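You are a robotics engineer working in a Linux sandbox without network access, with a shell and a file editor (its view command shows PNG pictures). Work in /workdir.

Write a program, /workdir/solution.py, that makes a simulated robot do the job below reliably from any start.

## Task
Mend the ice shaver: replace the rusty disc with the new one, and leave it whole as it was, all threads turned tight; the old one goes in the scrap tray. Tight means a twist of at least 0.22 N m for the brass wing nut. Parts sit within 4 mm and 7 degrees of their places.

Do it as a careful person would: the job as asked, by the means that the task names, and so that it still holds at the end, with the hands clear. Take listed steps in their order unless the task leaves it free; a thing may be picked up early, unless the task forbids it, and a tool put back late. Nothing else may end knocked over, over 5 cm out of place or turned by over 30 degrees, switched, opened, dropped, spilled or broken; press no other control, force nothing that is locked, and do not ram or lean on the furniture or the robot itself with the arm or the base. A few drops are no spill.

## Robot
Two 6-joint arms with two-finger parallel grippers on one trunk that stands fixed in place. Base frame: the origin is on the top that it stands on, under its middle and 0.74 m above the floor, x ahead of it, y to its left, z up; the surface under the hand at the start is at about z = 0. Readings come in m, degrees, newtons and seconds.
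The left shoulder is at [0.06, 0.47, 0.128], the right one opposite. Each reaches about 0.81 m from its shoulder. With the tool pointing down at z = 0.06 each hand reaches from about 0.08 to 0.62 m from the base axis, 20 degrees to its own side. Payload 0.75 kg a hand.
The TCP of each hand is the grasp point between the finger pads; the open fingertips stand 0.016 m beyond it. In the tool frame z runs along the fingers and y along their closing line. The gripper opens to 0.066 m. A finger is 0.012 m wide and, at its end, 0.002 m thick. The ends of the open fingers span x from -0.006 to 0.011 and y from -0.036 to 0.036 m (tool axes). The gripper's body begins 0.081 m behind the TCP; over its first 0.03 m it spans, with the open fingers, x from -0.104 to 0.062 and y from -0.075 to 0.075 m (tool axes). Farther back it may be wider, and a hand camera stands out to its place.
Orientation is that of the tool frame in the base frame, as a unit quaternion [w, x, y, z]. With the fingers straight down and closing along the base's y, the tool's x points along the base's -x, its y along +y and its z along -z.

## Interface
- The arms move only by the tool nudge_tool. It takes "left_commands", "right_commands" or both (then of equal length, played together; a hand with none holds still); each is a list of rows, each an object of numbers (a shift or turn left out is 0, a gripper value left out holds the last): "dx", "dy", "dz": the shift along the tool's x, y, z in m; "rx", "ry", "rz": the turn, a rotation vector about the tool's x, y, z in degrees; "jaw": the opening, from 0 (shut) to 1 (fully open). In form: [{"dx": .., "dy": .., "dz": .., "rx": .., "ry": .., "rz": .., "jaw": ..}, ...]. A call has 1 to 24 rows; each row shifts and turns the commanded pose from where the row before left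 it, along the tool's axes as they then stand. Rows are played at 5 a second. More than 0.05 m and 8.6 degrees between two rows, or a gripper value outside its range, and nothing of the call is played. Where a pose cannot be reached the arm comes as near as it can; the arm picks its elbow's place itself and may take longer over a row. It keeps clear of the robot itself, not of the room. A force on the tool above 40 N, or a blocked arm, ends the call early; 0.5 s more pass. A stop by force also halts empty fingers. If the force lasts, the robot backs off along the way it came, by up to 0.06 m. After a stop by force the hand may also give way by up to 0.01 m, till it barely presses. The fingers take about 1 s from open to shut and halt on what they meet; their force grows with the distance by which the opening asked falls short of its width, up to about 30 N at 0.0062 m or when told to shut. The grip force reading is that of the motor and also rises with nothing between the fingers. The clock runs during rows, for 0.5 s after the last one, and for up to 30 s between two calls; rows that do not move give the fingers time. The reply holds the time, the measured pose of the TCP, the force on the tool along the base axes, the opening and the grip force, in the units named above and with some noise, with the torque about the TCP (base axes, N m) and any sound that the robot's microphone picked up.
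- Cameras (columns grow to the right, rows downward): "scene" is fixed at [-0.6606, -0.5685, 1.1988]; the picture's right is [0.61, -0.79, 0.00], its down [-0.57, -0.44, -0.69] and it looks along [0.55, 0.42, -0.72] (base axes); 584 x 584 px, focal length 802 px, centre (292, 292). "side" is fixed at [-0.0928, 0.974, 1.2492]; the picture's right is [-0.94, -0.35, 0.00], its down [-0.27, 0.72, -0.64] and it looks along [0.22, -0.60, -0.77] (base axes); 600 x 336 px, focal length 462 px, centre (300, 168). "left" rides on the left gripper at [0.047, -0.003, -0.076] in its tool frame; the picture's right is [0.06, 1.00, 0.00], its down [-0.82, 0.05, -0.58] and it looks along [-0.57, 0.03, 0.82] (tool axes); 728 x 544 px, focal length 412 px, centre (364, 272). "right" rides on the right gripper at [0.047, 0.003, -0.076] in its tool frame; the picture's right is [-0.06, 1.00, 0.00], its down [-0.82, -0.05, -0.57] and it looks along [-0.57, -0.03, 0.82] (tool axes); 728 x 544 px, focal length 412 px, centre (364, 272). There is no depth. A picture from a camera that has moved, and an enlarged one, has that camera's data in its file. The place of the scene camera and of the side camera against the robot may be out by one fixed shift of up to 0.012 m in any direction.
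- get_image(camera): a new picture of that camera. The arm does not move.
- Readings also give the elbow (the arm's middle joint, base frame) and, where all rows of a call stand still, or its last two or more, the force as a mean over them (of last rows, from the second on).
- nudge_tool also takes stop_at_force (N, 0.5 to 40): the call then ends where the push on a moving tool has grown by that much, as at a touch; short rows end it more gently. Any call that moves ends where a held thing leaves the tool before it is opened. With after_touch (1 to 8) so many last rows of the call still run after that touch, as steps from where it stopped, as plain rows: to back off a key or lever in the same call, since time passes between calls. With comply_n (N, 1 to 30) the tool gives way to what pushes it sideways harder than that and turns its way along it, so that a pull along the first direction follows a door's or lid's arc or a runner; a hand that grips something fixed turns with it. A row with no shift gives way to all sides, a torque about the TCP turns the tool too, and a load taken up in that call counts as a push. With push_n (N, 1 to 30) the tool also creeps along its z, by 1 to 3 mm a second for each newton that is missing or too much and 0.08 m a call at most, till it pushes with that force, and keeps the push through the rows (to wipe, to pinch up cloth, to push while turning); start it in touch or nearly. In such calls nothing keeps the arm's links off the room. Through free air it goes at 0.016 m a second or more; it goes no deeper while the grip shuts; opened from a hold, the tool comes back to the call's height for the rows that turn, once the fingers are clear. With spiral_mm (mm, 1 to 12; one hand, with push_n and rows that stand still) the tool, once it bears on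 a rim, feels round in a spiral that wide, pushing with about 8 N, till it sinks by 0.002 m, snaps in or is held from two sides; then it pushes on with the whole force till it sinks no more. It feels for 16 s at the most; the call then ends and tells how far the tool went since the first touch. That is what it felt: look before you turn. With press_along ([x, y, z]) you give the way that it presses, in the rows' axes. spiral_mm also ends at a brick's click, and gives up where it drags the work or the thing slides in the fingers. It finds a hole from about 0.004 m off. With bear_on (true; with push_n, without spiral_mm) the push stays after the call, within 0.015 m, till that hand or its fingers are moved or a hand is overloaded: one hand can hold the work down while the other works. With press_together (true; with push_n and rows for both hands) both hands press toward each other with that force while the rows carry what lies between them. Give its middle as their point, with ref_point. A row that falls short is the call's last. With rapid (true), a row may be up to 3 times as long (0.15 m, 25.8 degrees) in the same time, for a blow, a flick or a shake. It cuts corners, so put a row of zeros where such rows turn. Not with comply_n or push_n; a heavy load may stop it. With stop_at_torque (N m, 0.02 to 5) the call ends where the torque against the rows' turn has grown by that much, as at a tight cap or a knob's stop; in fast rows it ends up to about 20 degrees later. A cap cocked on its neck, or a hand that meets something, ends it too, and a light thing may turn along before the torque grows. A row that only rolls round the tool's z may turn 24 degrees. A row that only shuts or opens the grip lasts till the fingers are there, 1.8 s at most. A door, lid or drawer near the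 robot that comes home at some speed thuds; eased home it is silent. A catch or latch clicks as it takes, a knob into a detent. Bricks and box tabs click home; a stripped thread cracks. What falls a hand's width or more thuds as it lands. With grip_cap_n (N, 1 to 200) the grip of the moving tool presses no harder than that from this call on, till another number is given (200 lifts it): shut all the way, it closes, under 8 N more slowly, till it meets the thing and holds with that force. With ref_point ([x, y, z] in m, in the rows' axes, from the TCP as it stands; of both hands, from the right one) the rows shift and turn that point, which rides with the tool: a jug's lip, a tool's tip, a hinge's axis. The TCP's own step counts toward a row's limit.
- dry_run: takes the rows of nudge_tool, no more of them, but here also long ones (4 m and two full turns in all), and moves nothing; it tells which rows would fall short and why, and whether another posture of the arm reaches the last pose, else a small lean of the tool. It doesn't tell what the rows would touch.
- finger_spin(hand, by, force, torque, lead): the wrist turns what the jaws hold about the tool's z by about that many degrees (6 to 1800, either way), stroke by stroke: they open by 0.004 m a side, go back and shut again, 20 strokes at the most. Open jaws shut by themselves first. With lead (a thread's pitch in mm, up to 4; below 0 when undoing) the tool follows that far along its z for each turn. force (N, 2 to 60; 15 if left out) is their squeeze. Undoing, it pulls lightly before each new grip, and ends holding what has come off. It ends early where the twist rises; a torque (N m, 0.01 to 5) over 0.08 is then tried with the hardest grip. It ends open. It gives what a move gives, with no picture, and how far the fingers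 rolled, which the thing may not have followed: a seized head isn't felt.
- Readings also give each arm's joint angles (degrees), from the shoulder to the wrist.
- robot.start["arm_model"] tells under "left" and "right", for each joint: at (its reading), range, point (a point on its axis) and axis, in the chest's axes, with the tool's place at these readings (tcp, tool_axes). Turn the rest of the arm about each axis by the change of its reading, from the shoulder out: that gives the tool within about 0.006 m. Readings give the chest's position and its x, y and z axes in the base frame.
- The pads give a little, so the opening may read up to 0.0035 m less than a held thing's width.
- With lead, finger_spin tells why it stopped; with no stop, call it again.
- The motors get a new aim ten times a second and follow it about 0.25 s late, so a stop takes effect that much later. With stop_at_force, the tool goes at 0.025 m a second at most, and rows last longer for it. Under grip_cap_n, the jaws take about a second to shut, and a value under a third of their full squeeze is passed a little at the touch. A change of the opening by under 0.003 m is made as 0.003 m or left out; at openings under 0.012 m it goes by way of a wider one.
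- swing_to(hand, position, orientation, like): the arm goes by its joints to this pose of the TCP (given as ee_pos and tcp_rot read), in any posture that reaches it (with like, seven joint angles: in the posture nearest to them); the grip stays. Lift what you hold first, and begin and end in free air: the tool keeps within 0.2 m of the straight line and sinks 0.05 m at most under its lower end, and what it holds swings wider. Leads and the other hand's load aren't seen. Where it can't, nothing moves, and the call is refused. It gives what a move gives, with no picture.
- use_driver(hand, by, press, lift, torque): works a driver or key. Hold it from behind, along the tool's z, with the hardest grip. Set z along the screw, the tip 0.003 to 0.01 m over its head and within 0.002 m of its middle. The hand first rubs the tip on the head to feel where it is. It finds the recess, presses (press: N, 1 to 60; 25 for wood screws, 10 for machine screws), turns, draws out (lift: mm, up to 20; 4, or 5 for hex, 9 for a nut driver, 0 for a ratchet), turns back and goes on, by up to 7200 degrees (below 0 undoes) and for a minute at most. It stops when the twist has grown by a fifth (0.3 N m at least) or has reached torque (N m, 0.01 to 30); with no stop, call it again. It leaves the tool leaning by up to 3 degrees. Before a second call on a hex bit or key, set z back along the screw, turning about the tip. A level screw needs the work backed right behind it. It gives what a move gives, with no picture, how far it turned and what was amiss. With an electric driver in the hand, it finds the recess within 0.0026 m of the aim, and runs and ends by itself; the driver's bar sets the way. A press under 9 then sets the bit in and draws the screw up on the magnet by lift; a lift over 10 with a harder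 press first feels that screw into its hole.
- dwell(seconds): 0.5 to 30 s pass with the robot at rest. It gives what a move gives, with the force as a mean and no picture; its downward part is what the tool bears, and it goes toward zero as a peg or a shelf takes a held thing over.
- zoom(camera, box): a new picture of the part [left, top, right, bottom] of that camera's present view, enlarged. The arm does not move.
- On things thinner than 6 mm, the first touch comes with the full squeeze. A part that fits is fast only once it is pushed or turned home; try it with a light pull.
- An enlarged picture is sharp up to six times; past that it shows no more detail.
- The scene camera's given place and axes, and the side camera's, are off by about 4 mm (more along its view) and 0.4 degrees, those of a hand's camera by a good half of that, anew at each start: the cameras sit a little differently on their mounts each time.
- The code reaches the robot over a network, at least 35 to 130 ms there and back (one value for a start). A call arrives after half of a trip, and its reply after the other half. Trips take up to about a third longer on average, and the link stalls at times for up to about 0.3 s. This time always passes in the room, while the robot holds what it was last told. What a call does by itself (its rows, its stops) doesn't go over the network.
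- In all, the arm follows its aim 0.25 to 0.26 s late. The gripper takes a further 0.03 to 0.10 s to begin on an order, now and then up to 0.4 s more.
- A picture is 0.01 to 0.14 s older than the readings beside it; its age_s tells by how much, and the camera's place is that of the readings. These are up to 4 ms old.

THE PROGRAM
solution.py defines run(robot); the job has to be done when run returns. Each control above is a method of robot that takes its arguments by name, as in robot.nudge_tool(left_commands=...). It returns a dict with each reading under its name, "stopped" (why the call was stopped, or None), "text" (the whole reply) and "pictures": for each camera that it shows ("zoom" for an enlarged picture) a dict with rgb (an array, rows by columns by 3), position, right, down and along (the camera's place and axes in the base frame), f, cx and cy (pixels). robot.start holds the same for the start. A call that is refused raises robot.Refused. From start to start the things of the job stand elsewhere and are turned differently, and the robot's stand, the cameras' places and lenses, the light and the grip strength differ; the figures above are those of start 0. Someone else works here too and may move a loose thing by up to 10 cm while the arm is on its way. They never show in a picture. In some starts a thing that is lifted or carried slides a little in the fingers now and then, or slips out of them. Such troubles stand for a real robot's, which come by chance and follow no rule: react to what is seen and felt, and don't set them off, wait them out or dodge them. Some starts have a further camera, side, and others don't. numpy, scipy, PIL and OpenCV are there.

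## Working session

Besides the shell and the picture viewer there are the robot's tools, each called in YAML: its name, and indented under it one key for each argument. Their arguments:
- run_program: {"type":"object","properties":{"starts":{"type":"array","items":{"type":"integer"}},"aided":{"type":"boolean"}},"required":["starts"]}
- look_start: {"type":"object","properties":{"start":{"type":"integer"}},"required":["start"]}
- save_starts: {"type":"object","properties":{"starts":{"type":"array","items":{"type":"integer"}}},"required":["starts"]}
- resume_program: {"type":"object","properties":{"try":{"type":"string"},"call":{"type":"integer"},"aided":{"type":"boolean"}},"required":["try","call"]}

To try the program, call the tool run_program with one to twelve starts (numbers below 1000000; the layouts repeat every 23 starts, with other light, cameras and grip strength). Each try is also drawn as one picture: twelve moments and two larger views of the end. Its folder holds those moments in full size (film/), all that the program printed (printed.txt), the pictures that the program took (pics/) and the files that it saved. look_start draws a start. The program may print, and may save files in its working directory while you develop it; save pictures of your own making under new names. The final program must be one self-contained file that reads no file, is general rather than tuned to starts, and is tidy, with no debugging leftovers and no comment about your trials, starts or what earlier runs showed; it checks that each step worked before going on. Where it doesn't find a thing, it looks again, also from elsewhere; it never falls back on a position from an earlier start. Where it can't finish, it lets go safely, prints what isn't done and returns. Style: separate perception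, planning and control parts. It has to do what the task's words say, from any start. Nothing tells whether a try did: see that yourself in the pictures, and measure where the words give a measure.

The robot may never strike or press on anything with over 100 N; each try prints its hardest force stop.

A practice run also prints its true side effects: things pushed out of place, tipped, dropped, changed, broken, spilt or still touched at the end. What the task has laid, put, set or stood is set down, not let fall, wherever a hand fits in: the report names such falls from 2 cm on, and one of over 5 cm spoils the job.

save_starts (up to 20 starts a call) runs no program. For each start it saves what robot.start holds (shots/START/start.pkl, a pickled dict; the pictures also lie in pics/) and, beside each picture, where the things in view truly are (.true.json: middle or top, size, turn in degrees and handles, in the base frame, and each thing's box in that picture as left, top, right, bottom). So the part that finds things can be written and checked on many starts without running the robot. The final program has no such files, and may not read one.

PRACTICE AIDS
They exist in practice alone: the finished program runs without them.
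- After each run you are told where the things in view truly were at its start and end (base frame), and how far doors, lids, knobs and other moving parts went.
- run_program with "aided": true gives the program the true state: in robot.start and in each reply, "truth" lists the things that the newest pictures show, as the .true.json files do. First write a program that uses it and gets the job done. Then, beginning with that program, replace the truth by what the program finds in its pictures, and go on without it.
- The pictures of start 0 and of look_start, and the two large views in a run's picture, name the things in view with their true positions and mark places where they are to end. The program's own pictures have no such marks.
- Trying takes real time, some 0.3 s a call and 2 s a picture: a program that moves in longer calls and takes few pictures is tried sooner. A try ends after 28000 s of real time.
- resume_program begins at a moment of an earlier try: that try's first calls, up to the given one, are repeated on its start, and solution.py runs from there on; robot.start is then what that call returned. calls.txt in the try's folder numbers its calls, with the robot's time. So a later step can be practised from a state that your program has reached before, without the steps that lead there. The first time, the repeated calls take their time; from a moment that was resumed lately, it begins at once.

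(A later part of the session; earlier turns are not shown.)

```bash
cd /workdir && cat src/30_vision.py src/40_calib.py
```

```text
# =============================================================================
# Perception
# =============================================================================

class Picture:
    """One picture with its pinhole camera."""

    def __init__(self, data, camera=None):
        self.rgb = data["rgb"].astype(np.float32)
        self.focal = float(data["f"])
        self.centre = np.array([data["cx"], data["cy"]]) - 0.5
        self.size = np.array(self.rgb.shape[1::-1])
        axes = Rotation.from_matrix(np.c_[data["right"], data["down"], data["along"]]).as_matrix()
        self.camera = pose(data["position"], axes) if camera is None else camera
        self._blurred, self._likeness = {}, {}

    @property
    def eye(self):
        return self.camera[:3, 3]

    def seen_from(self, camera):
        """The same picture with its camera at another pose."""
        other = copy.copy(self)
        other.camera = camera
        return other

    def project(self, points):
        local = (points - self.eye) @ self.camera[:3, :3]
        return self.centre + self.focal * local[..., :2] / np.maximum(local[..., 2:], 1e-4)

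    def rays(self, pixels):
        local = np.c_[(pixels - self.centre) / self.focal, np.ones(len(pixels))]
        return unit(local @ self.camera[:3, :3].T)

    def shows(self, pixels, margin=3):
        return ((pixels > margin) & (pixels < self.size - 1 - margin)).all(-1)

    def colours(self, pixels, blur):
        """Colours at a two-dimensional array of pixel positions."""
        if blur not in self._blurred:
            self._blurred[blur] = cv2.GaussianBlur(self.rgb, (0, 0), blur)
        return cv2.remap(self._blurred[blur], pixels.astype(np.float32), None,
                         cv2.INTER_LINEAR, borderMode=cv2.BORDER_REPLICATE)

    def likeness(self, material):
        """How much each pixel looks like a material (0 to 1), whatever the light."""
        if material not in self._likeness:
            red, green, blue = np.moveaxis(np.log(cv2.GaussianBlur(self.rgb, (0, 0), 0.8) + 8), -1, 0)
            tints = np.stack([red - green, green - blue, green], -1)
            wood = tints[::3, ::3][((tints > (0, 0.27, 4.2)) & (tints < (0.4, 0.7, 5.6))).all(-1)[::3, ::3]]
            mean, spread = TINTS[material]
            centre = mean + (np.median(wood, axis=0) if len(wood) > 500 else np.array([0.19, 0.4, 5.0]))
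            distance = (((tints - centre) / spread) ** 2).sum(-1)
            self._likeness[material] = (1 / (1 + (distance / 6) ** 3)).astype(np.float32)
        return self._likeness[material]

    def patch(self, points, detail):
        """A square grid of pixels that covers some points, with a margin."""
        pixels = np.clip(self.project(points), -self.size, 2 * self.size)
        low, high = pixels.min(0), pixels.max(0)
        ticks = np.linspace(1.15 * low - 0.15 * high, 1.15 * high - 0.15 * low, detail)
        return np.stack(np.meshgrid(*ticks.T), -1).reshape(-1, 2)

    def pixel_grid(self, cell, margin=0):
        """The middles of square cells that tile the picture and a margin of cells round it."""
        columns, rows = (np.arange(-margin, count + margin) for count in self.size // cell)
        return (np.stack(np.meshgrid(columns, rows), -1) + 0.5) * cell - 0.5


Body = namedtuple("Body", "solids pose")
Hits = namedtuple("Hits", "distance normal material")
Edges = namedtuple("Edges", "point normal contrast weight owner")
Support = namedtuple("Support", "share count")


def cast(bodies, eye, rays):
    """What each ray meets first."""
    distance = np.where(rays[:, 2] < -1e-3, -eye[2] / np.minimum(rays[:, 2], -1e-3), 5.0)
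    normal = np.tile(UP, (len(rays), 1))
    material = np.full(len(rays), WOOD)
    for body in bodies:
        origin = apply(inverse(body.pose), eye)
        local = rays @ body.pose[:3, :3]
        offsets = np.array([solid.centre for solid in body.solids]) - origin
        reach = (offsets ** 2).sum(1) - np.array([solid.radius for solid in body.solids]) ** 2
        close = offsets @ local.T > np.where(reach > 0, np.sqrt(np.abs(reach)), -np.inf)[:, None]
        for solid, mask in zip(body.solids, close):
            index = np.flatnonzero(mask)
            if len(index):
                found, facing = solid.hit(origin, local[index])
                nearer = found < distance[index]
                index = index[nearer]
                distance[index], material[index] = found[nearer], solid.material
                normal[index] = facing[nearer] @ body.pose[:3, :3].T
    return Hits(distance, normal, material)


def outline(picture, bodies, spacing):
    """Points along all edges of the bodies, with their directions, weights and owners."""
    rows = []
    for owner, body in enumerate(bodies):
        eye = apply(inverse(body.pose), picture.eye)
        for solid in body.solids:
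            if solid.trust > 0:
                point, tangent = solid.edges(eye, spacing * norm(solid.centre - eye) / picture.focal)
                rows.append((apply(body.pose, point), tangent @ body.pose[:3, :3].T,
                             np.full(len(point), solid.trust), np.full(len(point), owner)))
    return [np.concatenate(column) for column in zip(*rows)]


def visible_edges(picture, bodies, others, spacing=5.0):
    """The edges of the bodies that the picture should show, and their index in the outline."""
    points, tangents, weights, owners = outline(picture, bodies, spacing)
    pixels = picture.project(points)
    along = (picture.project(points + 1e-4 * tangents) - pixels) / 1e-4
    depth = np.linalg.norm(points - picture.eye, axis=1)
    weights = weights * np.minimum(1, np.linalg.norm(along, axis=1) * depth / picture.focal)
    scene = list(bodies) + list(others)
    index = np.flatnonzero(picture.shows(pixels))
    index = index[cast(scene, picture.eye, picture.rays(pixels[index])).distance > depth[index] - 0.3 * MM]
    normals = unit(along[index] @ [[0, 1], [-1, 0]])
    before, after = (cast(scene, picture.eye, picture.rays(pixels[index] + side * normals))
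                     for side in (-1.5, 1.5))
    crease = (before.normal * after.normal).sum(1) < 0.7
    step = np.abs(before.distance - after.distance) > 5 * MM + 12 * depth[index] / picture.focal
    differs = before.material != after.material
    covered = np.minimum(before.distance, after.distance) < depth[index] - 12 * MM
    keep = (crease | step | differs) & ~covered
    weights = weights[index] * CLARITY[before.material, after.material]
    keep &= weights > 0
    edges = (points[index], normals, CONTRAST[before.material, after.material], weights, owners[index])
    return Edges(*(column[keep] for column in edges)), index[keep]


def edge_response(picture, pixels, edges, offsets, blur):
    """How much the picture looks like each edge, at offsets across it (0 to 1)."""
    step = offsets[1] - offsets[0]
    across = np.r_[offsets[0] - step, offsets, offsets[-1] + step]
    line = pixels[:, None] + across[:, None] * edges.normal[:, None]
    sideways = 1.5 * edges.normal[:, None] @ [[0, 1], [-1, 0]]
    colours = sum(picture.colours(line + k * sideways, blur) for k in (-1, 0, 1)) / 3
    slope = (colours[:, 2:] - colours[:, :-2]) / (2 * step) * np.hypot(blur, 0.8)
    slope = slope / (colours.mean((1, 2))[:, None, None] + 40)
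    size = np.linalg.norm(slope, axis=2)
    agreement = np.einsum("nsc,nc->ns", slope, edges.contrast) / (size + 1e-9)
    signed = np.abs(edges.contrast).sum(1, keepdims=True) > 0
    size = size * np.where(signed, np.clip(0.45 + 0.9 * agreement, 0.05, 1), 1)
    return size / (size + 0.07)


def edge_candidates(picture, edges, reach, count=4):
    """The likeliest offsets of each edge in the picture, and their strengths."""
    step = max(0.5, reach / 16)
    offsets = np.arange(-reach - step, reach + 1.5 * step, step)
    response = edge_response(picture, picture.project(edges.point), edges, offsets, max(0.6, step))
    left, middle, right = response[:, :-2], response[:, 1:-1], response[:, 2:]
    peaks = np.where((middle > left) & (middle >= right) & (middle > 0.16), middle, 0)
    exact = offsets[1:-1] + step * 0.5 * (left - right) / np.minimum(left - 2 * middle + right, -1e-6)
    best = np.argsort(-peaks, axis=1)[:, :count]
    strength = np.take_along_axis(peaks, best, 1)
    return np.where(strength > 0, np.take_along_axis(exact, best, 1), 0), strength


def edge_jacobian(picture, edges, pivot):
    """Pixels that each edge moves across itself per unit of a twist about pivot."""
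    local = (edges.point - picture.eye) @ picture.camera[:3, :3]
    gradient = np.c_[edges.normal, -(edges.normal * local[:, :2]).sum(1) / local[:, 2]]
    gradient = (gradient * picture.focal / local[:, 2:]) @ picture.camera[:3, :3].T
    return np.c_[gradient, np.radians(np.cross(edges.point - pivot, gradient))]


def weigh_candidates(misses, strength, width):
    """Soft choice among the candidates of each edge; weak or distant ones count for little."""
    likelihood = strength ** 2 * np.exp(-0.5 * (misses / width) ** 2)
    return likelihood / (likelihood.sum(1, keepdims=True) + 0.04)


class Mover:
    """Bodies and cameras that a fit may move as one.

    freedom is a 6 x n matrix; each column is a twist about pivot of one standard deviation.
    """

    def __init__(self, pivot, freedom, bodies=(), pictures=()):
        self.pivot, self.freedom = np.array(pivot, float), np.asarray(freedom, float)
        self.bodies, self.pictures = list(bodies), list(pictures)
        self.amount = np.zeros(self.freedom.shape[1])
        self.spread = self.freedom @ self.freedom.T

    @property
    def motion(self):
        return motion(self.freedom @ self.amount, self.pivot)


def loose(shift, angle):
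    """Freedom to shift and turn every way; each is one value or one for each axis."""
    return np.diag(np.r_[np.broadcast_to(shift, 3), np.broadcast_to(angle, 3)])


def moved(frame, movers):
    for mover in reversed(movers):
        frame = mover.motion @ frame
    return frame


def brass_overlap(pictures, scene, name):
    """How far the brass in the pictures coincides with the drawing of a body (0 to 1)."""
    others = [body for other, body in scene.items() if other != name]
    both, either = 0.0, 1e-9
    for picture in pictures:
        pixels = picture.patch(corners_of([scene[name]]), 32)
        pixels = pixels[picture.shows(pixels)]
        own, rest = (cast(bodies, picture.eye, picture.rays(pixels)) for bodies in ([scene[name]], others))
        columns, rows = np.round(pixels).astype(int).T
        seen, drawn = picture.likeness(BRASS)[rows, columns], own.distance < rest.distance
        both += seen[drawn].sum()
        either += drawn.sum() + seen[~drawn & (rest.material != BRASS)].sum()
    return both / either


def edge_equations(view, picture, scene, names, movers, reach):
    """For each edge in a moved view of a picture: how the movers shift it, and where it may be."""
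    edges, _ = visible_edges(view, [scene[name] for name in names],
                             [body for name, body in scene.items() if name not in names])
    if not len(edges.point):
        return None
    blocks = []
    for mover in movers:
        sign = np.array([(name in mover.bodies) - (picture in mover.pictures) for name in names])
        jacobian = edge_jacobian(view, edges, apply(mover.motion, mover.pivot))
        blocks.append(sign[edges.owner, None] * (jacobian @ mover.freedom))
    leeway = np.hypot(1.1, 0.45 * MM * view.focal / np.linalg.norm(edges.point - view.eye, axis=1))
    return np.hstack(blocks), *edge_candidates(view, edges, reach), leeway, edges.weight, edges.owner


def fit(pictures, scene, names, movers, reach=6.0):
    """Move the movers until the named bodies of the scene match the pictures.

    reach is how many pixels the first guess may be off.  Returns for each name the
    share of its edges that was found and how many were expected.  Edges alone are
    too easily found for a small nut, so its colour has to bear them out.
    """
    stages = [max(reach / 2 ** k, 2.5) for k in range(max(0, int(np.ceil(np.log2(reach / 2.5)))) + 1)]
    bounds = np.cumsum([len(mover.amount) for mover in movers])[:-1]
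    for stage in stages + [2.5]:
        bodies = {name: Body(body.solids, moved(body.pose, [m for m in movers if name in m.bodies]))
                  for name, body in scene.items()}
        views = [picture.seen_from(moved(picture.camera, [m for m in movers if picture in m.pictures]))
                 for picture in pictures]
        rows = [edge_equations(*pair, bodies, names, movers, stage) for pair in zip(views, pictures)]
        if not any(rows):
            return {name: Support(0.0, 0.0) for name in names}
        jacobian, offsets, strength, leeway, weight, owner = map(np.concatenate, zip(*filter(None, rows)))
        amount = np.concatenate([mover.amount for mover in movers])
        change = np.zeros_like(amount)
        for width in np.geomspace(stage / 2, max(stage / 5, 0.6), 10):
            misses = offsets - (jacobian @ change)[:, None]
            shares = weigh_candidates(misses, strength, width) * weight[:, None] / (width + 1.5) ** 2
            information = jacobian.T @ (jacobian * shares.sum(1)[:, None]) + np.eye(len(amount))
            change = np.linalg.solve(information, jacobian.T @ (shares * offsets).sum(1) - amount)
        covariance = np.linalg.inv(information)
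        for mover, index in zip(movers, np.split(np.arange(len(amount)), bounds)):
            mover.amount = (amount + change)[index]
            mover.spread = mover.freedom @ covariance[np.ix_(index, index)] @ mover.freedom.T
    found = weight * (np.where(np.abs(misses) < leeway[:, None], strength, 0).max(1) > 0.25)
    supports = {}
    for index, name in enumerate(names):
        expected = weight[owner == index].sum()
        colour = min(1.0, brass_overlap(views, bodies, name) / 0.45) if name in NUTS else 1.0
        supports[name] = Support(colour * found[owner == index].sum() / (expected + 1e-9), expected)
    return supports


def overall(supports):
    """The supports of several bodies taken together."""
    count = sum(support.count for support in supports)
    return Support(sum(support.share * support.count for support in supports) / (count + 1e-9), count)


def materials_at(picture, bodies, pixels):
    return cast(bodies, picture.eye, picture.rays(pixels.reshape(-1, 2))).material.reshape(pixels.shape[:2])


def aim_at_red(picture, bodies, others, reach, cell=6):
    """Turn of the camera that lays the drawn red paint over the red in the picture."""
    margin = int(reach / cell) + 1
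    inner, outer = picture.pixel_grid(cell), picture.pixel_grid(cell, margin)
    seen = cv2.resize(picture.likeness(RED), inner.shape[1::-1], interpolation=cv2.INTER_AREA)
    seen = (seen - 0.4) * (materials_at(picture, others, inner) == WOOD)
    drawn = materials_at(picture, bodies, outer) == RED
    scores = cv2.matchTemplate(cv2.GaussianBlur(np.float32(drawn), (0, 0), 1), np.float32(seen), cv2.TM_CCORR)
    shift = (margin - np.array(np.unravel_index(scores.argmax(), scores.shape))[::-1]) * cell
    middle = outer[drawn].mean(0) if drawn.any() else picture.centre
    drawn_ray, seen_ray = picture.rays(np.array([middle, middle + shift]))
    return motion(np.r_[0, 0, 0, np.degrees(np.cross(seen_ray, drawn_ray))], picture.eye)


def placed(frame, bodies):
    return [Body(body.solids, frame @ body.pose) for body in bodies]


def corners_of(bodies):
    return np.vstack([apply(body.pose, solid.corners) for body in bodies for solid in body.solids])


def centre_of(body):
    corners = corners_of([body])
    return (corners.min(0) + corners.max(0)) / 2


def coverage(picture, bodies):
    """For each pixel, the material of the bodies that it shows and the height of that spot."""
    pixels = picture.pixel_grid(4)
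    rays = picture.rays(pixels.reshape(-1, 2))
    hits = cast(bodies, picture.eye, rays)
    layers = np.c_[hits.material, picture.eye[2] + hits.distance * rays[:, 2]].reshape(*pixels.shape)
    return np.moveaxis(cv2.resize(layers, tuple(picture.size), interpolation=cv2.INTER_NEAREST), -1, 0)


class ColourSearch:
    """Looks for a thing by its colours, wherever known bodies neither hide it nor look like it."""

    ALIKE = {STEEL: WHITE, WHITE: STEEL}

    def __init__(self, picture, known):
        self.picture, self.maps = picture, {}
        self.shown, heights = coverage(picture, known)
        self.hidden = (self.shown != WOOD) & (heights > 0.025)

    def evidence(self, material, points):
        """Above zero where a point shows the material, below where it shows another, zero where it is hidden."""
        if material not in self.maps:
            free = ~self.hidden & (self.shown != material) & (self.shown != self.ALIKE.get(material, material))
            self.maps[material] = np.pad(free * (self.picture.likeness(material) - 0.3), 1)
        pixels = np.clip(self.picture.project(points) + 1.5, 0, self.picture.size + 1).astype(int)
        return self.maps[material][pixels[..., 1], pixels[..., 0]]

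    def scores(self, bodies, shifts, detail):
        """For each shift of the bodies: how well their colours match and differ from what is round them."""
        picture = self.picture
        rays = picture.rays(picture.patch(corners_of(bodies), detail))
        hits = cast(bodies, picture.eye, rays)
        points = picture.eye + hits.distance[:, None] * rays
        inside = hits.material != WOOD
        size = 1 + 2 * (detail // 14)
        around = (cv2.dilate(np.uint8(inside).reshape(detail, detail), np.ones((size, size))).ravel() > 0) & ~inside
        if not around.any():
            return np.zeros(len(shifts))
        total = -self.evidence(np.bincount(hits.material[inside]).argmax(), points[around] + shifts[:, None]).mean(1)
        for material in TINTS.keys() & set(hits.material[inside]):
            own = self.evidence(material, points[hits.material == material] + shifts[:, None])
            total += 1.3 * own.sum(1) / inside.sum()
        return total

    def scan(self, thing, rests, places, detail):
        """The best score at each place, with the pose that gives it."""
        middle = places[np.linalg.norm(places - np.median(places, axis=0), axis=1).argmin()]
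        table = np.array([self.scores(placed(shifted(rest, middle), thing), places - middle, detail) for rest in rests])
        return table.max(0), [shifted(rests[best], place) for best, place in zip(table.argmax(0), places)]

    def candidates(self, thing, period, centre, reach, rest=np.eye(4)):
        """Up to three likely poses of a thing (bodies in its own axes) within reach of centre, the best first."""
        size = np.linalg.norm(corners_of(placed(rest, thing))[:, :2], axis=1).max()
        step = np.clip(size / 4, 6 * MM, 0.02)
        places = grid(centre * [1, 1, 0], reach, step)
        places = places[self.picture.shows(self.picture.project(places), -0.1 * self.picture.size[0])]
        found = []
        if len(places):
            coarse, fine = ([pose(yaw=yaw) @ rest for yaw in wrap(np.arange(0, period, by), period)] for by in (22.5, 7.5))
            scores, _ = self.scan(thing, coarse, places, 16)
            while len(found) < 3 and scores.max() > 0.2:
                peak = places[scores.argmax()]
                scores[np.linalg.norm(places - peak, axis=1) < size] = 0
                close, poses = self.scan(thing, fine, grid(peak, 1.34 * step, step / 3), 44)
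                found.append((close.max(), poses[close.argmax()]))
        return [frame for _, frame in sorted(found, key=lambda candidate: -candidate[0])]


class Calibration:
    """Where a hand and its camera truly are, in the shaver's axes, for given joint readings.

    It learns the joints' zero errors and sag, the robot's stand and the camera's
    mount from the pictures in which the shaver was found.
    """

    ZEROS, SAG, STAND, MOUNT = slice(0, 6), slice(6, 12), slice(12, 18), slice(18, 24)
    NOISE = np.diag(np.repeat([0.25 * MM, 0.07], 3) ** 2)

    def __init__(self, chain, mount):
        self.chain, self.first_mount, self.first_stand = chain, mount, np.eye(4)
        self.prior = np.diag(np.r_[np.full(6, 3.0), 0, 1, 1, 0, 2, 0, 0.012, 0.012, 1.5 * MM, 0.3, 0.3, 0.7,
                                   np.full(3, 2.2 * MM), np.full(3, 0.15)] ** 2 + 1e-12)
        self.values, self.spread = np.zeros(24), self.prior.copy()
        self.sightings = []

    @property
    def stand(self):
        """The pose of the robot's base."""
        return motion(self.values[self.STAND], np.zeros(3)) @ self.first_stand

    @property
    def mount(self):
        """The pose of the camera in the tool's axes."""
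        return motion(self.values[self.MOUNT], self.first_mount[:3, 3]) @ self.first_mount

    def set_mount(self, mount, spread):
        self.first_mount, self.values[self.MOUNT] = mount, 0
        self.prior[self.MOUNT, self.MOUNT] = spread + 0.5 * self.NOISE
        self.update()

    def levers(self, joints):
        """The lever of the hand's weight about each joint."""
        tool, points, axes = self.chain.links(joints)
        return (np.cross(apply(tool, [0, 0, -0.1]) - points, -UP) * axes).sum(1)

    def links(self, joints):
        tool, points, axes = self.chain.links(joints + self.values[self.ZEROS] + self.values[self.SAG] * self.levers(joints))
        stand = self.stand
        return stand @ tool, apply(stand, points), axes @ stand[:3, :3].T

    def tool(self, joints):
        return self.links(joints)[0]

    def camera(self, joints):
        return self.tool(joints) @ self.mount

    def sensitivity(self, joints):
        """The camera's pose, and its twist per unit of each value."""
        tool, points, axes = self.links(joints)
        camera = tool @ self.mount
        by_joint = twists(points, axes, camera[:3, 3])
        by_stand = np.c_[np.eye(6, 3), twists(self.values[self.STAND][:3], np.eye(3), camera[:3, 3])]
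        return camera, np.c_[by_joint, by_joint * self.levers(joints), by_stand, np.kron(np.eye(2), tool[:3, :3])]

    def learn(self, joints, camera, spread):
        self.sightings = self.sightings[:12] + self.sightings[12:][-24:] + [(joints, camera, spread + self.NOISE)]
        self.update()

    def update(self):
        """Fit the values to all sightings; those that disagree with the rest count for less."""
        for settled in (False, True, True):
            information = np.linalg.inv(self.prior)
            pull = -information @ self.values
            for joints, seen, spread in self.sightings:
                camera, matrix = self.sensitivity(joints)
                miss, weight = difference(seen, camera), np.linalg.inv(spread)
                if settled:
                    weight = weight / (1 + miss @ weight @ miss / 20)
                information, pull = information + matrix.T @ weight @ matrix, pull + matrix.T @ weight @ miss
            self.spread = np.linalg.inv(information)
            self.values = self.values + self.spread @ pull
```

```bash
cd /workdir && cat src/45_bench.py
```

```text
CELL, CELLS = 4 * MM, 225
FLOOR = np.stack(np.meshgrid(*[np.arange(-CELLS, CELLS + 1) * CELL] * 2, 0.0, indexing="ij"), -1)[:, :, 0]


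def cells(points):
    """Index into a map of the table."""
    index = np.clip(np.round(points[..., :2] / CELL).astype(int) + CELLS, 0, 2 * CELLS)
    return index[..., 0], index[..., 1]


def whole_shaver(frame):
    bodies = {name: Body(PARTS[name].solids, frame @ PARTS[name].home) for name in (OLD_DISC, *STACK)}
    return {SHAVER: Body(FRAME, frame), **bodies}


Load = namedtuple("Load", "name pose")


def hand_bodies(tool, width, load, side=None):
    """A hand and what it holds."""
    bodies = {(side, finger): Body(FINGERS[finger], tool @ pose((0, finger * width / 2, 0))) for finger in SIDES}
    bodies[side, "palm"] = Body(PALM, tool)
    if load:
        bodies[load.name] = Body(PARTS[load.name].solids, tool @ load.pose)
    return bodies


def over_shaver(frame, reach=0.11):
    return height_of(frame) > 0.06 and norm(frame[:2, 3]) < reach


def trued(name, frame):
    """A measured pose; that of a nut on its stud is set upright."""
    middle = apply(frame, 0.011 * UP) - position(PARTS[name].home)
    if name in NUTS and norm(middle[:2]) < 4 * MM and tilt_of(frame) < 25:
        return raised(PARTS[name].home, middle[2] - 0.011) @ pose(yaw=yaw_of(frame))
    return frame


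class Bench:
    """What is known of the table and the things on it, in the shaver's axes."""

    def __init__(self):
        self.bodies = {MAST: Body(draw_mast(), pose())}
        self.unsure = {NEW_DISC, TRAY}
        self.bare = np.zeros(FLOOR.shape[:2], bool)

    def put(self, name, frame):
        self.bodies[name] = Body(PARTS[name].solids, frame)

    def pose(self, name):
        return self.bodies[name].pose

    def in_shaver(self, name):
        return name in self.bodies and over_shaver(self.pose(name))

    def in_line(self, name):
        """Whether a part stands about upright on or over its seat."""
        if not self.in_shaver(name):
            return False
        return tilt_of(self.pose(name)) < 10 and norm((self.pose(name) - PARTS[name].home)[:2, 3]) < 8 * MM

    def in_tray(self, frame):
        return TRAY in self.bodies and (np.abs(apply(inverse(self.pose(TRAY)), position(frame))[:2]) < 0.035).all()

    def table(self):
        """Which spots lie within the outline of the table, as far as it has been seen."""
        patches = cv2.morphologyEx(np.uint8(self.bare), cv2.MORPH_OPEN, np.ones((9, 9)))
        return cv2.fillConvexPoly(patches, cv2.convexHull(cv2.findNonZero(patches)), 1) > 0

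    def ground(self, spot):
        """The height of the table at a spot, or of the shaver's foot or the tray's floor."""
        bodies = [self.bodies[name] for name in (SHAVER, TRAY) if name in self.bodies]
        return 0.01 - cast(bodies, np.r_[spot[:2], 0.01], -UP[None]).distance[0]

    def resting(self, name, frame, rest=None):
        """The pose of a thing at rest on what is under it: in the given way, or else in the nearest."""
        stance = (rest or PARTS[name].rest_near(frame)).pose
        height = 0.0 if name == TRAY else self.ground(position(frame))
        return pose([*frame[:2, 3], height], yaw=yaw_of(frame @ inverse(stance))) @ stance

    def note_ground(self, picture, known):
        """Record where a picture shows bare table."""
        pixels = picture.project(FLOOR)
        shown = picture.shows(pixels) & (picture.eye[2] > 0.5 * np.linalg.norm(FLOOR - picture.eye, axis=2))
        columns, rows = np.round(pixels[shown]).astype(int).T
        hidden = cv2.dilate(np.uint8(coverage(picture, known)[0] != WOOD), np.ones((17, 17)))
        self.bare[shown] = np.where(hidden[rows, columns], self.bare[shown], picture.likeness(WOOD)[rows, columns] > 0.3)


class Eyes:
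    """Takes pictures, and keeps the bench and the arms' calibration up to date with them."""

    RESTING = loose((0.01, 0.01, 2 * MM), (0.5, 0.5, 10))
    SEATED = loose((1.5 * MM, 1.5 * MM, 0.7 * MM), (0.7, 0.7, 3))
    HANDLED = loose(2 * MM, (2, 2, 6))
    ASKEW = loose((0.012, 0.012, 0.008), (18, 18, 10))
    CERTAIN = 0.78  # with this share of its edges found, no other pose of a part needs trying

    def __init__(self, link, bench):
        self.link, self.bench = link, bench
        self.fixed = {name: Picture(data).camera for name, data in link.start["pictures"].items()
                      if name not in ("left", "right")}
        self.watcher = None
        self.turns = {}  # how each part was turned in the shaver when it was last handled
        self.random = np.random.default_rng(0)

    def scene(self):
        scene = dict(self.bench.bodies)
        for arm in self.link.arms:
            scene.update(arm.bodies())
        return scene

    def overview(self):
        """New pictures of the fixed cameras."""
        return [Picture(self.link.picture(name), camera) for name, camera in self.fixed.items()]

    def other_views(self, arm):
        """New pictures of all cameras but that of one hand."""
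        return [other.picture() for other in self.link.arms if other is not arm] + self.overview()

    def note_ground(self, pictures):
        for picture in pictures:
            self.bench.note_ground(picture, self.scene().values())

    @staticmethod
    def convincing(support, share=0.62):
        return support.share > share and support.count > 10

    def find_shaver(self, pictures):
        """Look for the shaver in the base frame; once it is found, change over to its axes."""
        searches = (ColourSearch(picture, self.scene().values()) for picture in pictures)
        for frame in (frame for search in searches
                      for frame in search.candidates(whole_shaver(pose()).values(), 180, np.array([0.2, 0, 0]), 0.55)):
            bodies = whole_shaver(frame)
            whole = Mover(position(frame), loose((0.02, 0.02, 0), (0, 0, 8)), bodies)
            cameras = [Mover(picture.eye, loose(8 * MM, 0.4), pictures=[picture]) for picture in pictures]
            support = overall(fit(pictures, {**self.scene(), **bodies}, list(bodies), [whole, *cameras], 10).values())
            if self.convincing(support):
                stand = inverse(whole.motion @ frame)
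                self.fixed = {name: stand @ mover.motion @ camera
                              for (name, camera), mover in zip(self.fixed.items(), cameras)}
                self.bench.bodies = {MAST: Body(draw_mast(), stand), **whole_shaver(pose())}
                for arm in self.link.arms:
                    arm.calibration.first_stand = stand
                return True
        return False

    def sight_fingers(self, arm):
        """Learn from the fingers where the camera sits on the hand."""
        picture, scene, calibration = arm.picture(), arm.bodies(), arm.calibration
        axes = np.kron(np.eye(2), arm.tool[:3, :3])
        freedom = np.linalg.cholesky(calibration.prior[calibration.MOUNT, calibration.MOUNT])
        camera = Mover(picture.eye, axes @ freedom, pictures=[picture])
        fingers = [(arm.side, side) for side in SIDES]
        if not self.convincing(overall(fit([picture], scene, fingers, [camera], 24).values())):
            return False
        calibration.set_mount(inverse(arm.tool) @ camera.motion @ picture.camera, axes.T @ camera.spread @ axes)
        return True

    def sight_shaver(self, arm):
        """Learn from the shaver where a hand truly is, though it may be far from where it is thought to be."""
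        picture, own, scene = arm.picture(), arm.bodies(), self.scene()
        names = [SHAVER] + [name for name in PARTS if self.bench.in_shaver(name)]
        guesses = [np.eye(4)]
        if len(arm.calibration.sightings) < 4:
            guesses.append(aim_at_red(picture, [scene[name] for name in names], own.values(), 150))
        results = []
        for shift in guesses:
            for freedom, reach in ((loose(0.015, 3), 16), (loose(0.005, 1), 8)):
                view = picture.seen_from(shift @ picture.camera)
                camera = Mover(view.eye, freedom, own, [view])
                hand = dict(zip(own, placed(shift, own.values())))
                support = fit([view], {**scene, **hand}, names, [camera], reach)[SHAVER]
                shift = camera.motion @ shift
            results.append((support, shift @ picture.camera, camera.spread))
        support, camera, spread = max(results, key=lambda result: result[0].share)
        seen = self.convincing(support) and support.count > 60
        if seen:
            arm.calibration.learn(arm.joints, camera, spread)
        return seen

    def match(self, pictures, name, guesses, freedom, reach, bias=0.0):
        """The pose of a thing that fits the pictures best, and its support; earlier guesses get the benefit of a bias."""
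        scene, results = self.scene(), []
        for guess in guesses:
            scene[name] = Body(PARTS[name].solids, guess)
            mover = Mover(centre_of(scene[name]), freedom, [name])
            support = fit(pictures, scene, [name], [mover], reach)[name]
            results.append((mover.motion @ guess, support))
        return results[np.argmax([support.share - bias * rank for rank, (_, support) in enumerate(results)])]

    def spot(self, picture, name, centre, reach):
        """The pose of a thing that rests within reach of centre, or None."""
        part, found = PARTS[name], []
        search = ColourSearch(picture, [body for other, body in self.scene().items() if other != name])
        for index, rest in enumerate(part.rests):
            period = 360 if index else part.period
            guesses = search.candidates([Body(part.solids, pose())], period, centre, reach, rest.pose)
            if guesses:
                frame, _ = self.match([picture], name, guesses, self.RESTING, 12, bias=0.08)
                frame = self.bench.resting(name, frame, rest)
                middle = centre_of(Body(part.solids, frame)) if index else position(frame)
                guesses = [motion(np.r_[0, 0, 0, 0, 0, yaw], middle) @ frame
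                           for yaw in wrap(np.arange(0, period, 15), period)]
                found.append(self.match([picture], name, guesses, self.RESTING, 8))
                if self.convincing(found[-1][1], 0.9):
                    break
        found = [(frame, support) for frame, support in found if self.convincing(support)]
        return max(found, key=lambda option: option[1].share)[0] if found else None

    def discover(self, pictures, name, centre):
        """Look for a thing that has not been seen yet."""
        for picture in pictures:
            frame = None if name in self.bench.bodies else self.spot(picture, name, centre, 0.6)
            if frame is not None:
                self.bench.put(name, frame)

    def locate(self, arm, name):
        """Measure a thing on the table from close by; False if the hand's camera does not show it."""
        picture, level = arm.picture(), self.bench.resting(name, self.bench.pose(name))
        frame, support = self.match([picture], name, [level], self.RESTING, 12)
        if name in self.bench.unsure or not self.convincing(support, self.CERTAIN):
            spotted = self.spot(picture, name, position(level), 0.13)
            frame = frame if spotted is None and self.convincing(support) else spotted
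        if frame is None:
            self.bench.unsure.add(name)
        else:
            self.bench.unsure.discard(name)
            self.bench.put(name, frame)
        self.note_ground([picture])
        return frame is not None

    def play(self, name, scale=1):
        """How far a handled part may be from where it is thought to be; fingers let it slide, but keep it centred."""
        for arm in self.link.arms:
            if arm.load and arm.load.name == name:
                freedom = loose(np.array([2 * scale, 0.6, 2 * scale]) * MM, (1, 2 * scale, 6 * scale))
                return np.kron(np.eye(2), arm.tool[:3, :3]) @ freedom
        return scale * self.HANDLED

    def rummage(self, pictures, name):
        """The likeliest pose of a part that lies anyhow in the shaver, from random guesses that close in on it."""
        part = PARTS[name]
        results = [(raised(part.home, part.entry / 2), Support(0, 0))]
        for keep, count, scale, reach in ((1, 40, 1, 40), (5, 4, 0.5, 40), (4, 5, 0.3, 20), (1, 12, 0, 10)):
            results = results[:keep]
            for (frame, _), yaw in product(results, np.arange(count) * part.period / count):
                guess = motion(scale * self.ASKEW @ self.random.normal(size=6), position(frame)) @ frame
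                results.append(self.match(pictures, name, [guess @ pose(yaw=yaw)], self.ASKEW, reach))
            results.sort(key=lambda result: -result[1].share * result[1].count / (result[1].count + 10))
        return results[0]

    def rematch(self, pictures, name):
        """The pose of a part that may have slid, turned or tipped, or None."""
        guesses = [self.scene()[name].pose @ pose(yaw=yaw) for yaw in (0, -22, 22)]
        frame, _ = self.match(pictures, name, guesses, self.play(name, 3), 32)
        frame, support = self.match(pictures, name, [frame], self.play(name), 6)
        if self.bench.in_shaver(name) and not self.convincing(support, self.CERTAIN):
            other, backing = self.rummage(pictures, name)
            if self.convincing(backing, max(self.CERTAIN, support.share + 0.1)) and backing.count > support.count / 2:
                return other
        return frame if self.convincing(support) else None

    def check_load(self, arm):
        """Measure how a part lies in the fingers; False if the picture does not tell."""
        picture, name = arm.picture(), arm.load.name
        frame, support = self.match([picture], name, [arm.carried], self.play(name), 12)
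        if not self.convincing(support, self.CERTAIN):
            frame = self.rematch([picture], name)
        if frame is not None:
            arm.take(name, frame)
            self.note_ground([picture])
        return frame is not None

    def measure(self, arm, name):
        """Measure a hand and the parts in and over the shaver, above all the named one, from two sides."""
        views = {arm: arm.picture()}
        if self.watcher:
            views[self.watcher] = self.watcher.picture(around=0.15 * UP, radius=0.115)
        scene = self.scene()
        parts = [other for other in PARTS if other in scene and over_shaver(scene[other].pose)]
        for other in set(parts) - {name}:
            scene[other] = Body(PARTS[other].solids, PARTS[other].home @ pose(yaw=self.turns.get(other, 0)))
        for reach in (10, 28):
            cameras = {hand: Mover(view.eye, loose(2 * MM, 0.3), hand.bodies(), [view]) for hand, view in views.items()}
            movers = {other: Mover(centre_of(scene[other]), self.play(name) if other == name else self.SEATED, [other])
                      for other in parts}
            supports = fit(list(views.values()), scene, [SHAVER, *parts], [*cameras.values(), *movers.values()], reach)
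            if self.convincing(supports[SHAVER], 0.7):
                break
        if not self.convincing(supports[SHAVER]):
            raise Failure("the shaver is not seen")
        for hand, camera in cameras.items():
            views[hand] = views[hand].seen_from(camera.motion @ views[hand].camera)
            hand.sighted(views[hand].camera, camera.spread)
        for other in parts:
            frame = moved(scene[other].pose, [m for m in (cameras[arm], movers[other]) if other in m.bodies])
            if other == name and not self.convincing(supports[name], self.CERTAIN):
                frame = self.rematch(list(views.values()), name)
            elif not self.convincing(supports[other]):
                frame = scene[other].pose
            if frame is None:
                raise Failure(f"the {name} is not seen at the shaver")
            if other in self.bench.bodies:
                self.bench.put(other, trued(other, frame))
            else:
                arm.take(other, frame)
        frame = self.scene()[name].pose
        self.turns[name] = yaw_of(frame)
        return frame
```

```bash
cd /workdir && cat src/50_plan.py
```

```text
# =============================================================================
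# Planning
# =============================================================================

class NoWay(Failure):
    """A hand cannot get to where it is wanted."""


def skin(bodies, step):
    """Points on the upper side and along the edges of bodies."""
    points = []
    for body in bodies:
        middle = centre_of(body)
        eye = middle + 200 * UP
        rays = unit(grid(middle, norm((corners_of([body]).max(0) - middle)[:2]), step) - eye)
        hits = cast([body], eye, rays)
        points.append((eye + hits.distance[:, None] * rays)[hits.material != WOOD])
        points += [apply(body.pose, solid.edges(apply(inverse(body.pose), eye), step)[0]) for solid in body.solids]
    return np.vstack(points)


def footprint(name):
    """Points on the table under a part, in its own axes."""
    points = skin([Body(PARTS[name].solids, pose())], CELL) * [1, 1, 0]
    return np.unique(np.round(points / (2 * CELL)), axis=0) * 2 * CELL


def underside(width, load=None):
    """Points on the lower side of a hand and of what it holds, in the tool's axes."""
    points = skin(hand_bodies(pose(UP), width, load).values(), 8 * MM) - UP
    points = points[np.argsort(-points[:, 2])]
    return points[np.unique(np.round(points[:, :2] / (6 * MM)), axis=0, return_index=True)[1]]


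@cache
def empty_underside(width):
    return underside(width)


def distance_map(free):
    """For each spot of the table, how far the nearest one is that is not free."""
    return cv2.distanceTransform(np.uint8(free), cv2.DIST_L2, 5) * CELL


class Relief:
    """How high things stand over each spot of the table, with a margin of some cells round them."""

    def __init__(self, bodies, margin):
        points = skin(bodies, CELL)
        heights = np.full(FLOOR.shape[:2], -1, np.float32)
        np.maximum.at(heights, cells(points), points[:, 2])
        self.heights = cv2.dilate(heights, cv2.getStructuringElement(cv2.MORPH_ELLIPSE, (2 * margin + 1,) * 2))

    def gap(self, points, floor=-1.0):
        """How far the points could sink before they met something."""
        return float((points[:, 2] - np.maximum(floor, self.heights[cells(points)])).min())


SLACK = 0.016  # the fingers open this much wider than a part
CLOSE = 0.03  # the last look at a part is from this height over the grip


def hovering(tool):
    """The pose from which a hand first looks at what it is going to grip."""
    return raised(tool, CLOSE) @ pose(-0.06 * UP)


class Planner:
    """Chooses routes, views, grips and places to lay things down."""

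    HEADROOM = 0.025
    CRUISE = 0.10  # no loose part stands higher, wherever it may have been moved to
    REACH = 0.565
    CORNERS = np.array([(0.11, -0.08, 0), (0.11, 0.12, 0)])  # of the way round the shaver's open side

    def __init__(self, bench, arms):
        self.bench, self.arms = bench, arms
        self.shunned = []  # places where a part could not be laid down

    def relief(self, arm, without=None, margin=2):
        bodies = [body for name, body in self.bench.bodies.items() if name != without]
        bodies += [body for other in self.arms if other is not arm for body in other.bodies().values()]
        if LEAFLET in self.bench.bodies:  # light and far out, where the arm sags most
            bodies += placed(pose(0.04 * UP), [self.bench.bodies[LEAFLET]])
        return Relief(bodies + [arm.bodies()[arm.side, "pedestal"]], margin)

    def stops(self, arm, goal):
        """The poses by way of which a hand goes to a goal; a nut is not carried over the open drum."""
        start = arm.tool
        for corners in [(), *permutations(self.CORNERS, 1), *permutations(self.CORNERS)]:
            spots = np.array([position(start), *corners, position(goal)])[:, :2]
            nearest = np.linalg.norm(np.linspace(spots[:-1], spots[1:]), axis=2).min()
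            if arm.load and arm.load.name in NUTS and nearest > 0.07:
                high = max(start, goal, key=height_of)
                return [pose(corner + height_of(high) * UP, high[:3, :3]) for corner in corners] + [goal]
        return [goal]

    def route(self, arm, goal):
        """Legs of joint angles that lead to a pose, clear over everything on the way."""
        relief, points = self.relief(arm), underside(arm.width, arm.load)
        start, end = arm.joints, arm.posture_for(goal)
        line = np.linspace(start, end, int(np.abs(end - start).max() / 3) + 3)
        tools = [arm.links(joints)[0] for joints in line]
        floor = self.CRUISE if norm((goal - arm.tool)[:2, 3]) > 0.06 or np.abs(end - start)[5] > 40 else 0.0
        options = []
        for bulge in (0, -0.05, 0.05, -0.1, 0.1, -0.2):
            frames = [shifted(tool, bulge * np.sin(angle) * unit((position(tool) - arm.foot) * [1, 1, 0]))
                      for tool, angle in zip(tools, np.linspace(0, np.pi, len(tools)))]
            heights = np.array([height_of(frame) + max(0, self.HEADROOM - relief.gap(apply(frame, points), floor))
                                for frame in frames])
            heights = np.maximum(heights, np.maximum(np.r_[heights[1:], 0], np.r_[0, heights[:-1]]))
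            heights = np.minimum(np.maximum.accumulate(heights), np.maximum.accumulate(heights[::-1])[::-1])
            frames = [raised(frame, height - height_of(frame)) for frame, height in zip(frames, heights)]
            path = [arm.joints_for(frame, joints) for frame, joints in zip(frames, line)]
            reached = [arm.links(joints)[0] for joints in path]
            if min(relief.gap(apply(tool, points)) for tool in reached) > 0.4 * self.HEADROOM:
                lean = max(norm(difference(frame, tool)[3:]) for frame, tool in zip(frames, reached))
                options.append((lean, path))
                if lean < 3:
                    break
        if not options or min(lean for lean, _ in options) > 20:
            raise NoWay("no clear way for the hand")
        _, path = min(options, key=lambda option: option[0])
        legs = [arm.path_between(start, path[0]), path, arm.path_between(path[-1], end)]
        return [leg for leg, before in zip(legs, (start, path[0], path[-1])) if np.abs(leg - before).max() > 0.3]

    @staticmethod
    def fits(arm, tools, relief, points, clearance):
        """Whether a hand can get to each of some poses, and has room there."""
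        if any(relief.gap(apply(tool, points), floor=-clearance) < clearance for tool in tools):
            return False
        for tool in tools:
            joints = arm.posture_for(tool)
            reached, pivots, _ = arm.links(joints)
            if norm(WEIGHTS * difference(tool, reached)) > 1.5 or abs(joints[5]) > 166:
                return False
            limbs = np.vstack([np.linspace(pivots[2], pivots[4], 30), apply(tool, -0.15 * UP)])
            if relief.gap(limbs, floor=0) < 0.05:
                return False
        return True

    def first_grip(self, arm, frame, some, relief, clearance):
        """The first of some grips at a part in a pose that shuts about level and has room for a hand, or None."""
        tools = [frame @ grip.pose for grip in some]
        slope = min(abs(tool[2, 1]) for tool in tools) + 0.15
        for grip, tool in zip(some, tools):
            points = empty_underside(grip.width + SLACK)
            if abs(tool[2, 1]) < slope and self.fits(arm, (tool, hovering(tool)), relief, points, clearance):
                return grip
        return None

    def grip_for(self, arm, name, begun=None):
        """The best grip on a part where it is; one that the hand has begun with is kept while it will do."""
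        part, frame = PARTS[name], self.bench.pose(name)
        if self.bench.in_line(name):
            best = np.mean(STROKE) if name in NUTS else HEADING
            return min(part.grips, key=lambda grip: abs(wrap(heading_of(frame @ grip.pose) - best)))
        if not self.bench.in_shaver(name):
            frame = self.bench.resting(name, frame)
        rest, reliefs = part.rest_near(frame), cache(partial(self.relief, arm, name))
        options = [([grip for grip in (*rest.grips, *rest.spares) if grip is begun], 1, 0)]
        options += [(some, margin, clearance)
                    for margin, some, clearance in product((2, 0), (rest.grips, rest.spares), (8 * MM, 0))]
        for some, margin, clearance in options:
            grip = some and self.first_grip(arm, frame, some, reliefs(margin), clearance)
            if grip:
                return grip
        raise NoWay(f"no room to grip the {name}")

    def views_of(self, arm, name):
        """Poses from which a hand's camera shows a part on the table: over its grip, then from all round."""
        with suppress(NoWay):
            yield hovering(self.bench.pose(name) @ self.grip_for(arm, name).pose)
        body, relief = self.bench.bodies[name], self.relief(arm)
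        others = [other for other in self.bench.bodies.values() if other is not body]
        points = corners_of([body])
        for height, lean, heading in product((0.1, 0.2), (0, 30), np.arange(12) * 150):
            tool = pose(centre_of(body), down(heading, lean)) @ pose((0.3 * height, 0, -height))
            eye = position(tool @ arm.calibration.mount)
            in_sight = cast(others, eye, unit(points - eye)).distance > np.linalg.norm(points - eye, axis=1) - 5 * MM
            if in_sight.mean() > 0.9 and self.fits(arm, [tool], relief, empty_underside(OPENING), 0.02):
                yield tool

    def seat_for(self, arm):
        """Of the poses in which the held part is at home, the one that suits the hand best."""
        part = PARTS[arm.load.name]
        seats = [part.home @ pose(yaw=yaw) for yaw in range(0, 360, part.period)]
        return min(seats, key=lambda seat: abs(wrap(heading_of(seat @ inverse(arm.load.pose)) - HEADING)))

    def meeting(self, name, seat):
        """A part's seat, moved to where its loose mate now stands."""
        mate = self.bench.bodies[PARTS[name].mate]
        top = apply(mate.pose, corners_of([Body(mate.solids, pose())])[:, 2].max() * UP)
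        return pose(top * [1, 1, 0], yaw=wrap(yaw_of(mate.pose), 90) if name == WHEEL else 0) @ seat

    def room(self, arm, relief):
        """For each spot of the table, how far it is from the nearest one that the held part has to leave free."""
        name, free = arm.load.name, self.bench.bare & (relief.heights < 0)
        berth = 0.045 * (corners_of([Body(PARTS[name].solids, pose())])[:, 2].max() > 0.06)
        taken = [(place, 0.03) for place in self.shunned]
        if name in STACK and arm is self.arms[0]:
            taken.append((self.arms[1].foot, self.REACH + (0.04 if name in NUTS else 0.09)))
        if name != NEW_DISC and NEW_DISC in self.bench.bodies:
            taken.append((position(self.bench.pose(NEW_DISC)), 0.06 + berth))
        for centre, radius in taken:
            free &= np.linalg.norm(FLOOR - centre, axis=2) > radius
        return distance_map(free)

    def effort(self, arm, hands, spots, relief):
        """What speaks against each spot: a long way, a stretched or cramped arm, the table's edge, tall things."""
        stretch = np.max([np.linalg.norm(spots - hand.foot, axis=1) for hand in hands], axis=0)
        effort = np.linalg.norm(spots[:, :2] - arm.carried[:2, 3], axis=1)
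        effort += 4 * np.maximum(0, stretch - 0.42) + 4 * np.maximum(0, 0.23 - stretch)
        effort += (3 if arm.load.name in NUTS else 1) * np.maximum(0, 0.2 - distance_map(self.bench.table())[cells(spots)])
        if arm.load.name in (BAR, *NUTS):
            effort += 3 * np.maximum(0, 0.13 - distance_map(relief.heights < 0.06)[cells(spots)])
        return np.where(stretch < self.REACH, effort, np.inf)

    def places(self, arm, taker, relief, stance):
        """The free places for the held part in a stance, the best first."""
        room, under = self.room(arm, relief), footprint(arm.load.name)
        spots = grid(arm.foot, self.REACH, 3 * CELL)
        spots = spots[room[cells(spots)] > 0.015]
        effort, options = self.effort(arm, (arm, taker), spots, relief), []
        for angle in range(-180, 180, 30):
            turned = pose(yaw=HEADING + angle - heading_of(stance @ inverse(arm.load.pose)))
            margin = room[cells(spots[:, None] + apply(turned, under))].min(1)
            costs = effort + 8 * np.maximum(0, 0.02 - margin) + 0.0004 * abs(angle)
            keep = (margin > 0) & np.isfinite(costs)
            options += [(cost, spot, turned) for cost, spot in zip(costs[keep], spots[keep])]
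        return (shifted(turned, spot) @ stance for _, spot, turned in sorted(options, key=lambda option: option[0]))

    def parking(self, arm, taker):
        """A pose on the table for the held part, from where the taker can pick it up, or None."""
        part, grip = PARTS[arm.load.name], inverse(arm.load.pose)
        relief, points = self.relief(arm), empty_underside(round(arm.width, 3) + SLACK)
        for stance in part.stances:
            if apply(stance @ grip, points[points[:, 2] < -0.04])[:, 2].min() < 0:
                continue
            for place in self.places(arm, taker, relief, stance):
                tools = [raised(place, height) @ grip for height in (5 * MM, 0.05)]
                rest = self.bench.resting(arm.load.name, place)
                if self.fits(arm, tools, relief, points, 0.02) and self.first_grip(
                        taker, rest, part.rest_near(rest).grips, relief, 0.012):
                    return place
        return None

    def still_free(self, name, place):
        """Whether the latest pictures leave room for a part at a place."""
        return self.bench.bare[cells(apply(place, footprint(name)))].mean() > 0.97

    def lookouts(self, arm):
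        """Poses high over the table, from which a hand's camera sees what the arm can reach."""
        inward = -np.sign(arm.chain.points[0, 1])
        for bearing, glance in product((70, 25, -20, -65, -110), (0, 60)):
            spot = arm.foot + turn(inward * bearing * UP) @ [0.22, 0, 0.33]
            yield pose(spot, down(inward * (bearing + glance)))

    def search_posts(self, arm):
        """Poses from which a hand's camera sees the table round the shaver's feet, and then the lookouts."""
        relief = self.relief(arm)
        for bearing in range(0, 360, 60):
            tool = pose(turn(bearing * UP) @ [0.15, 0, 0.2], down(bearing + 180))
            if self.fits(arm, [tool], relief, empty_underside(OPENING), 0.02):
                yield tool
        yield from self.lookouts(arm)
```

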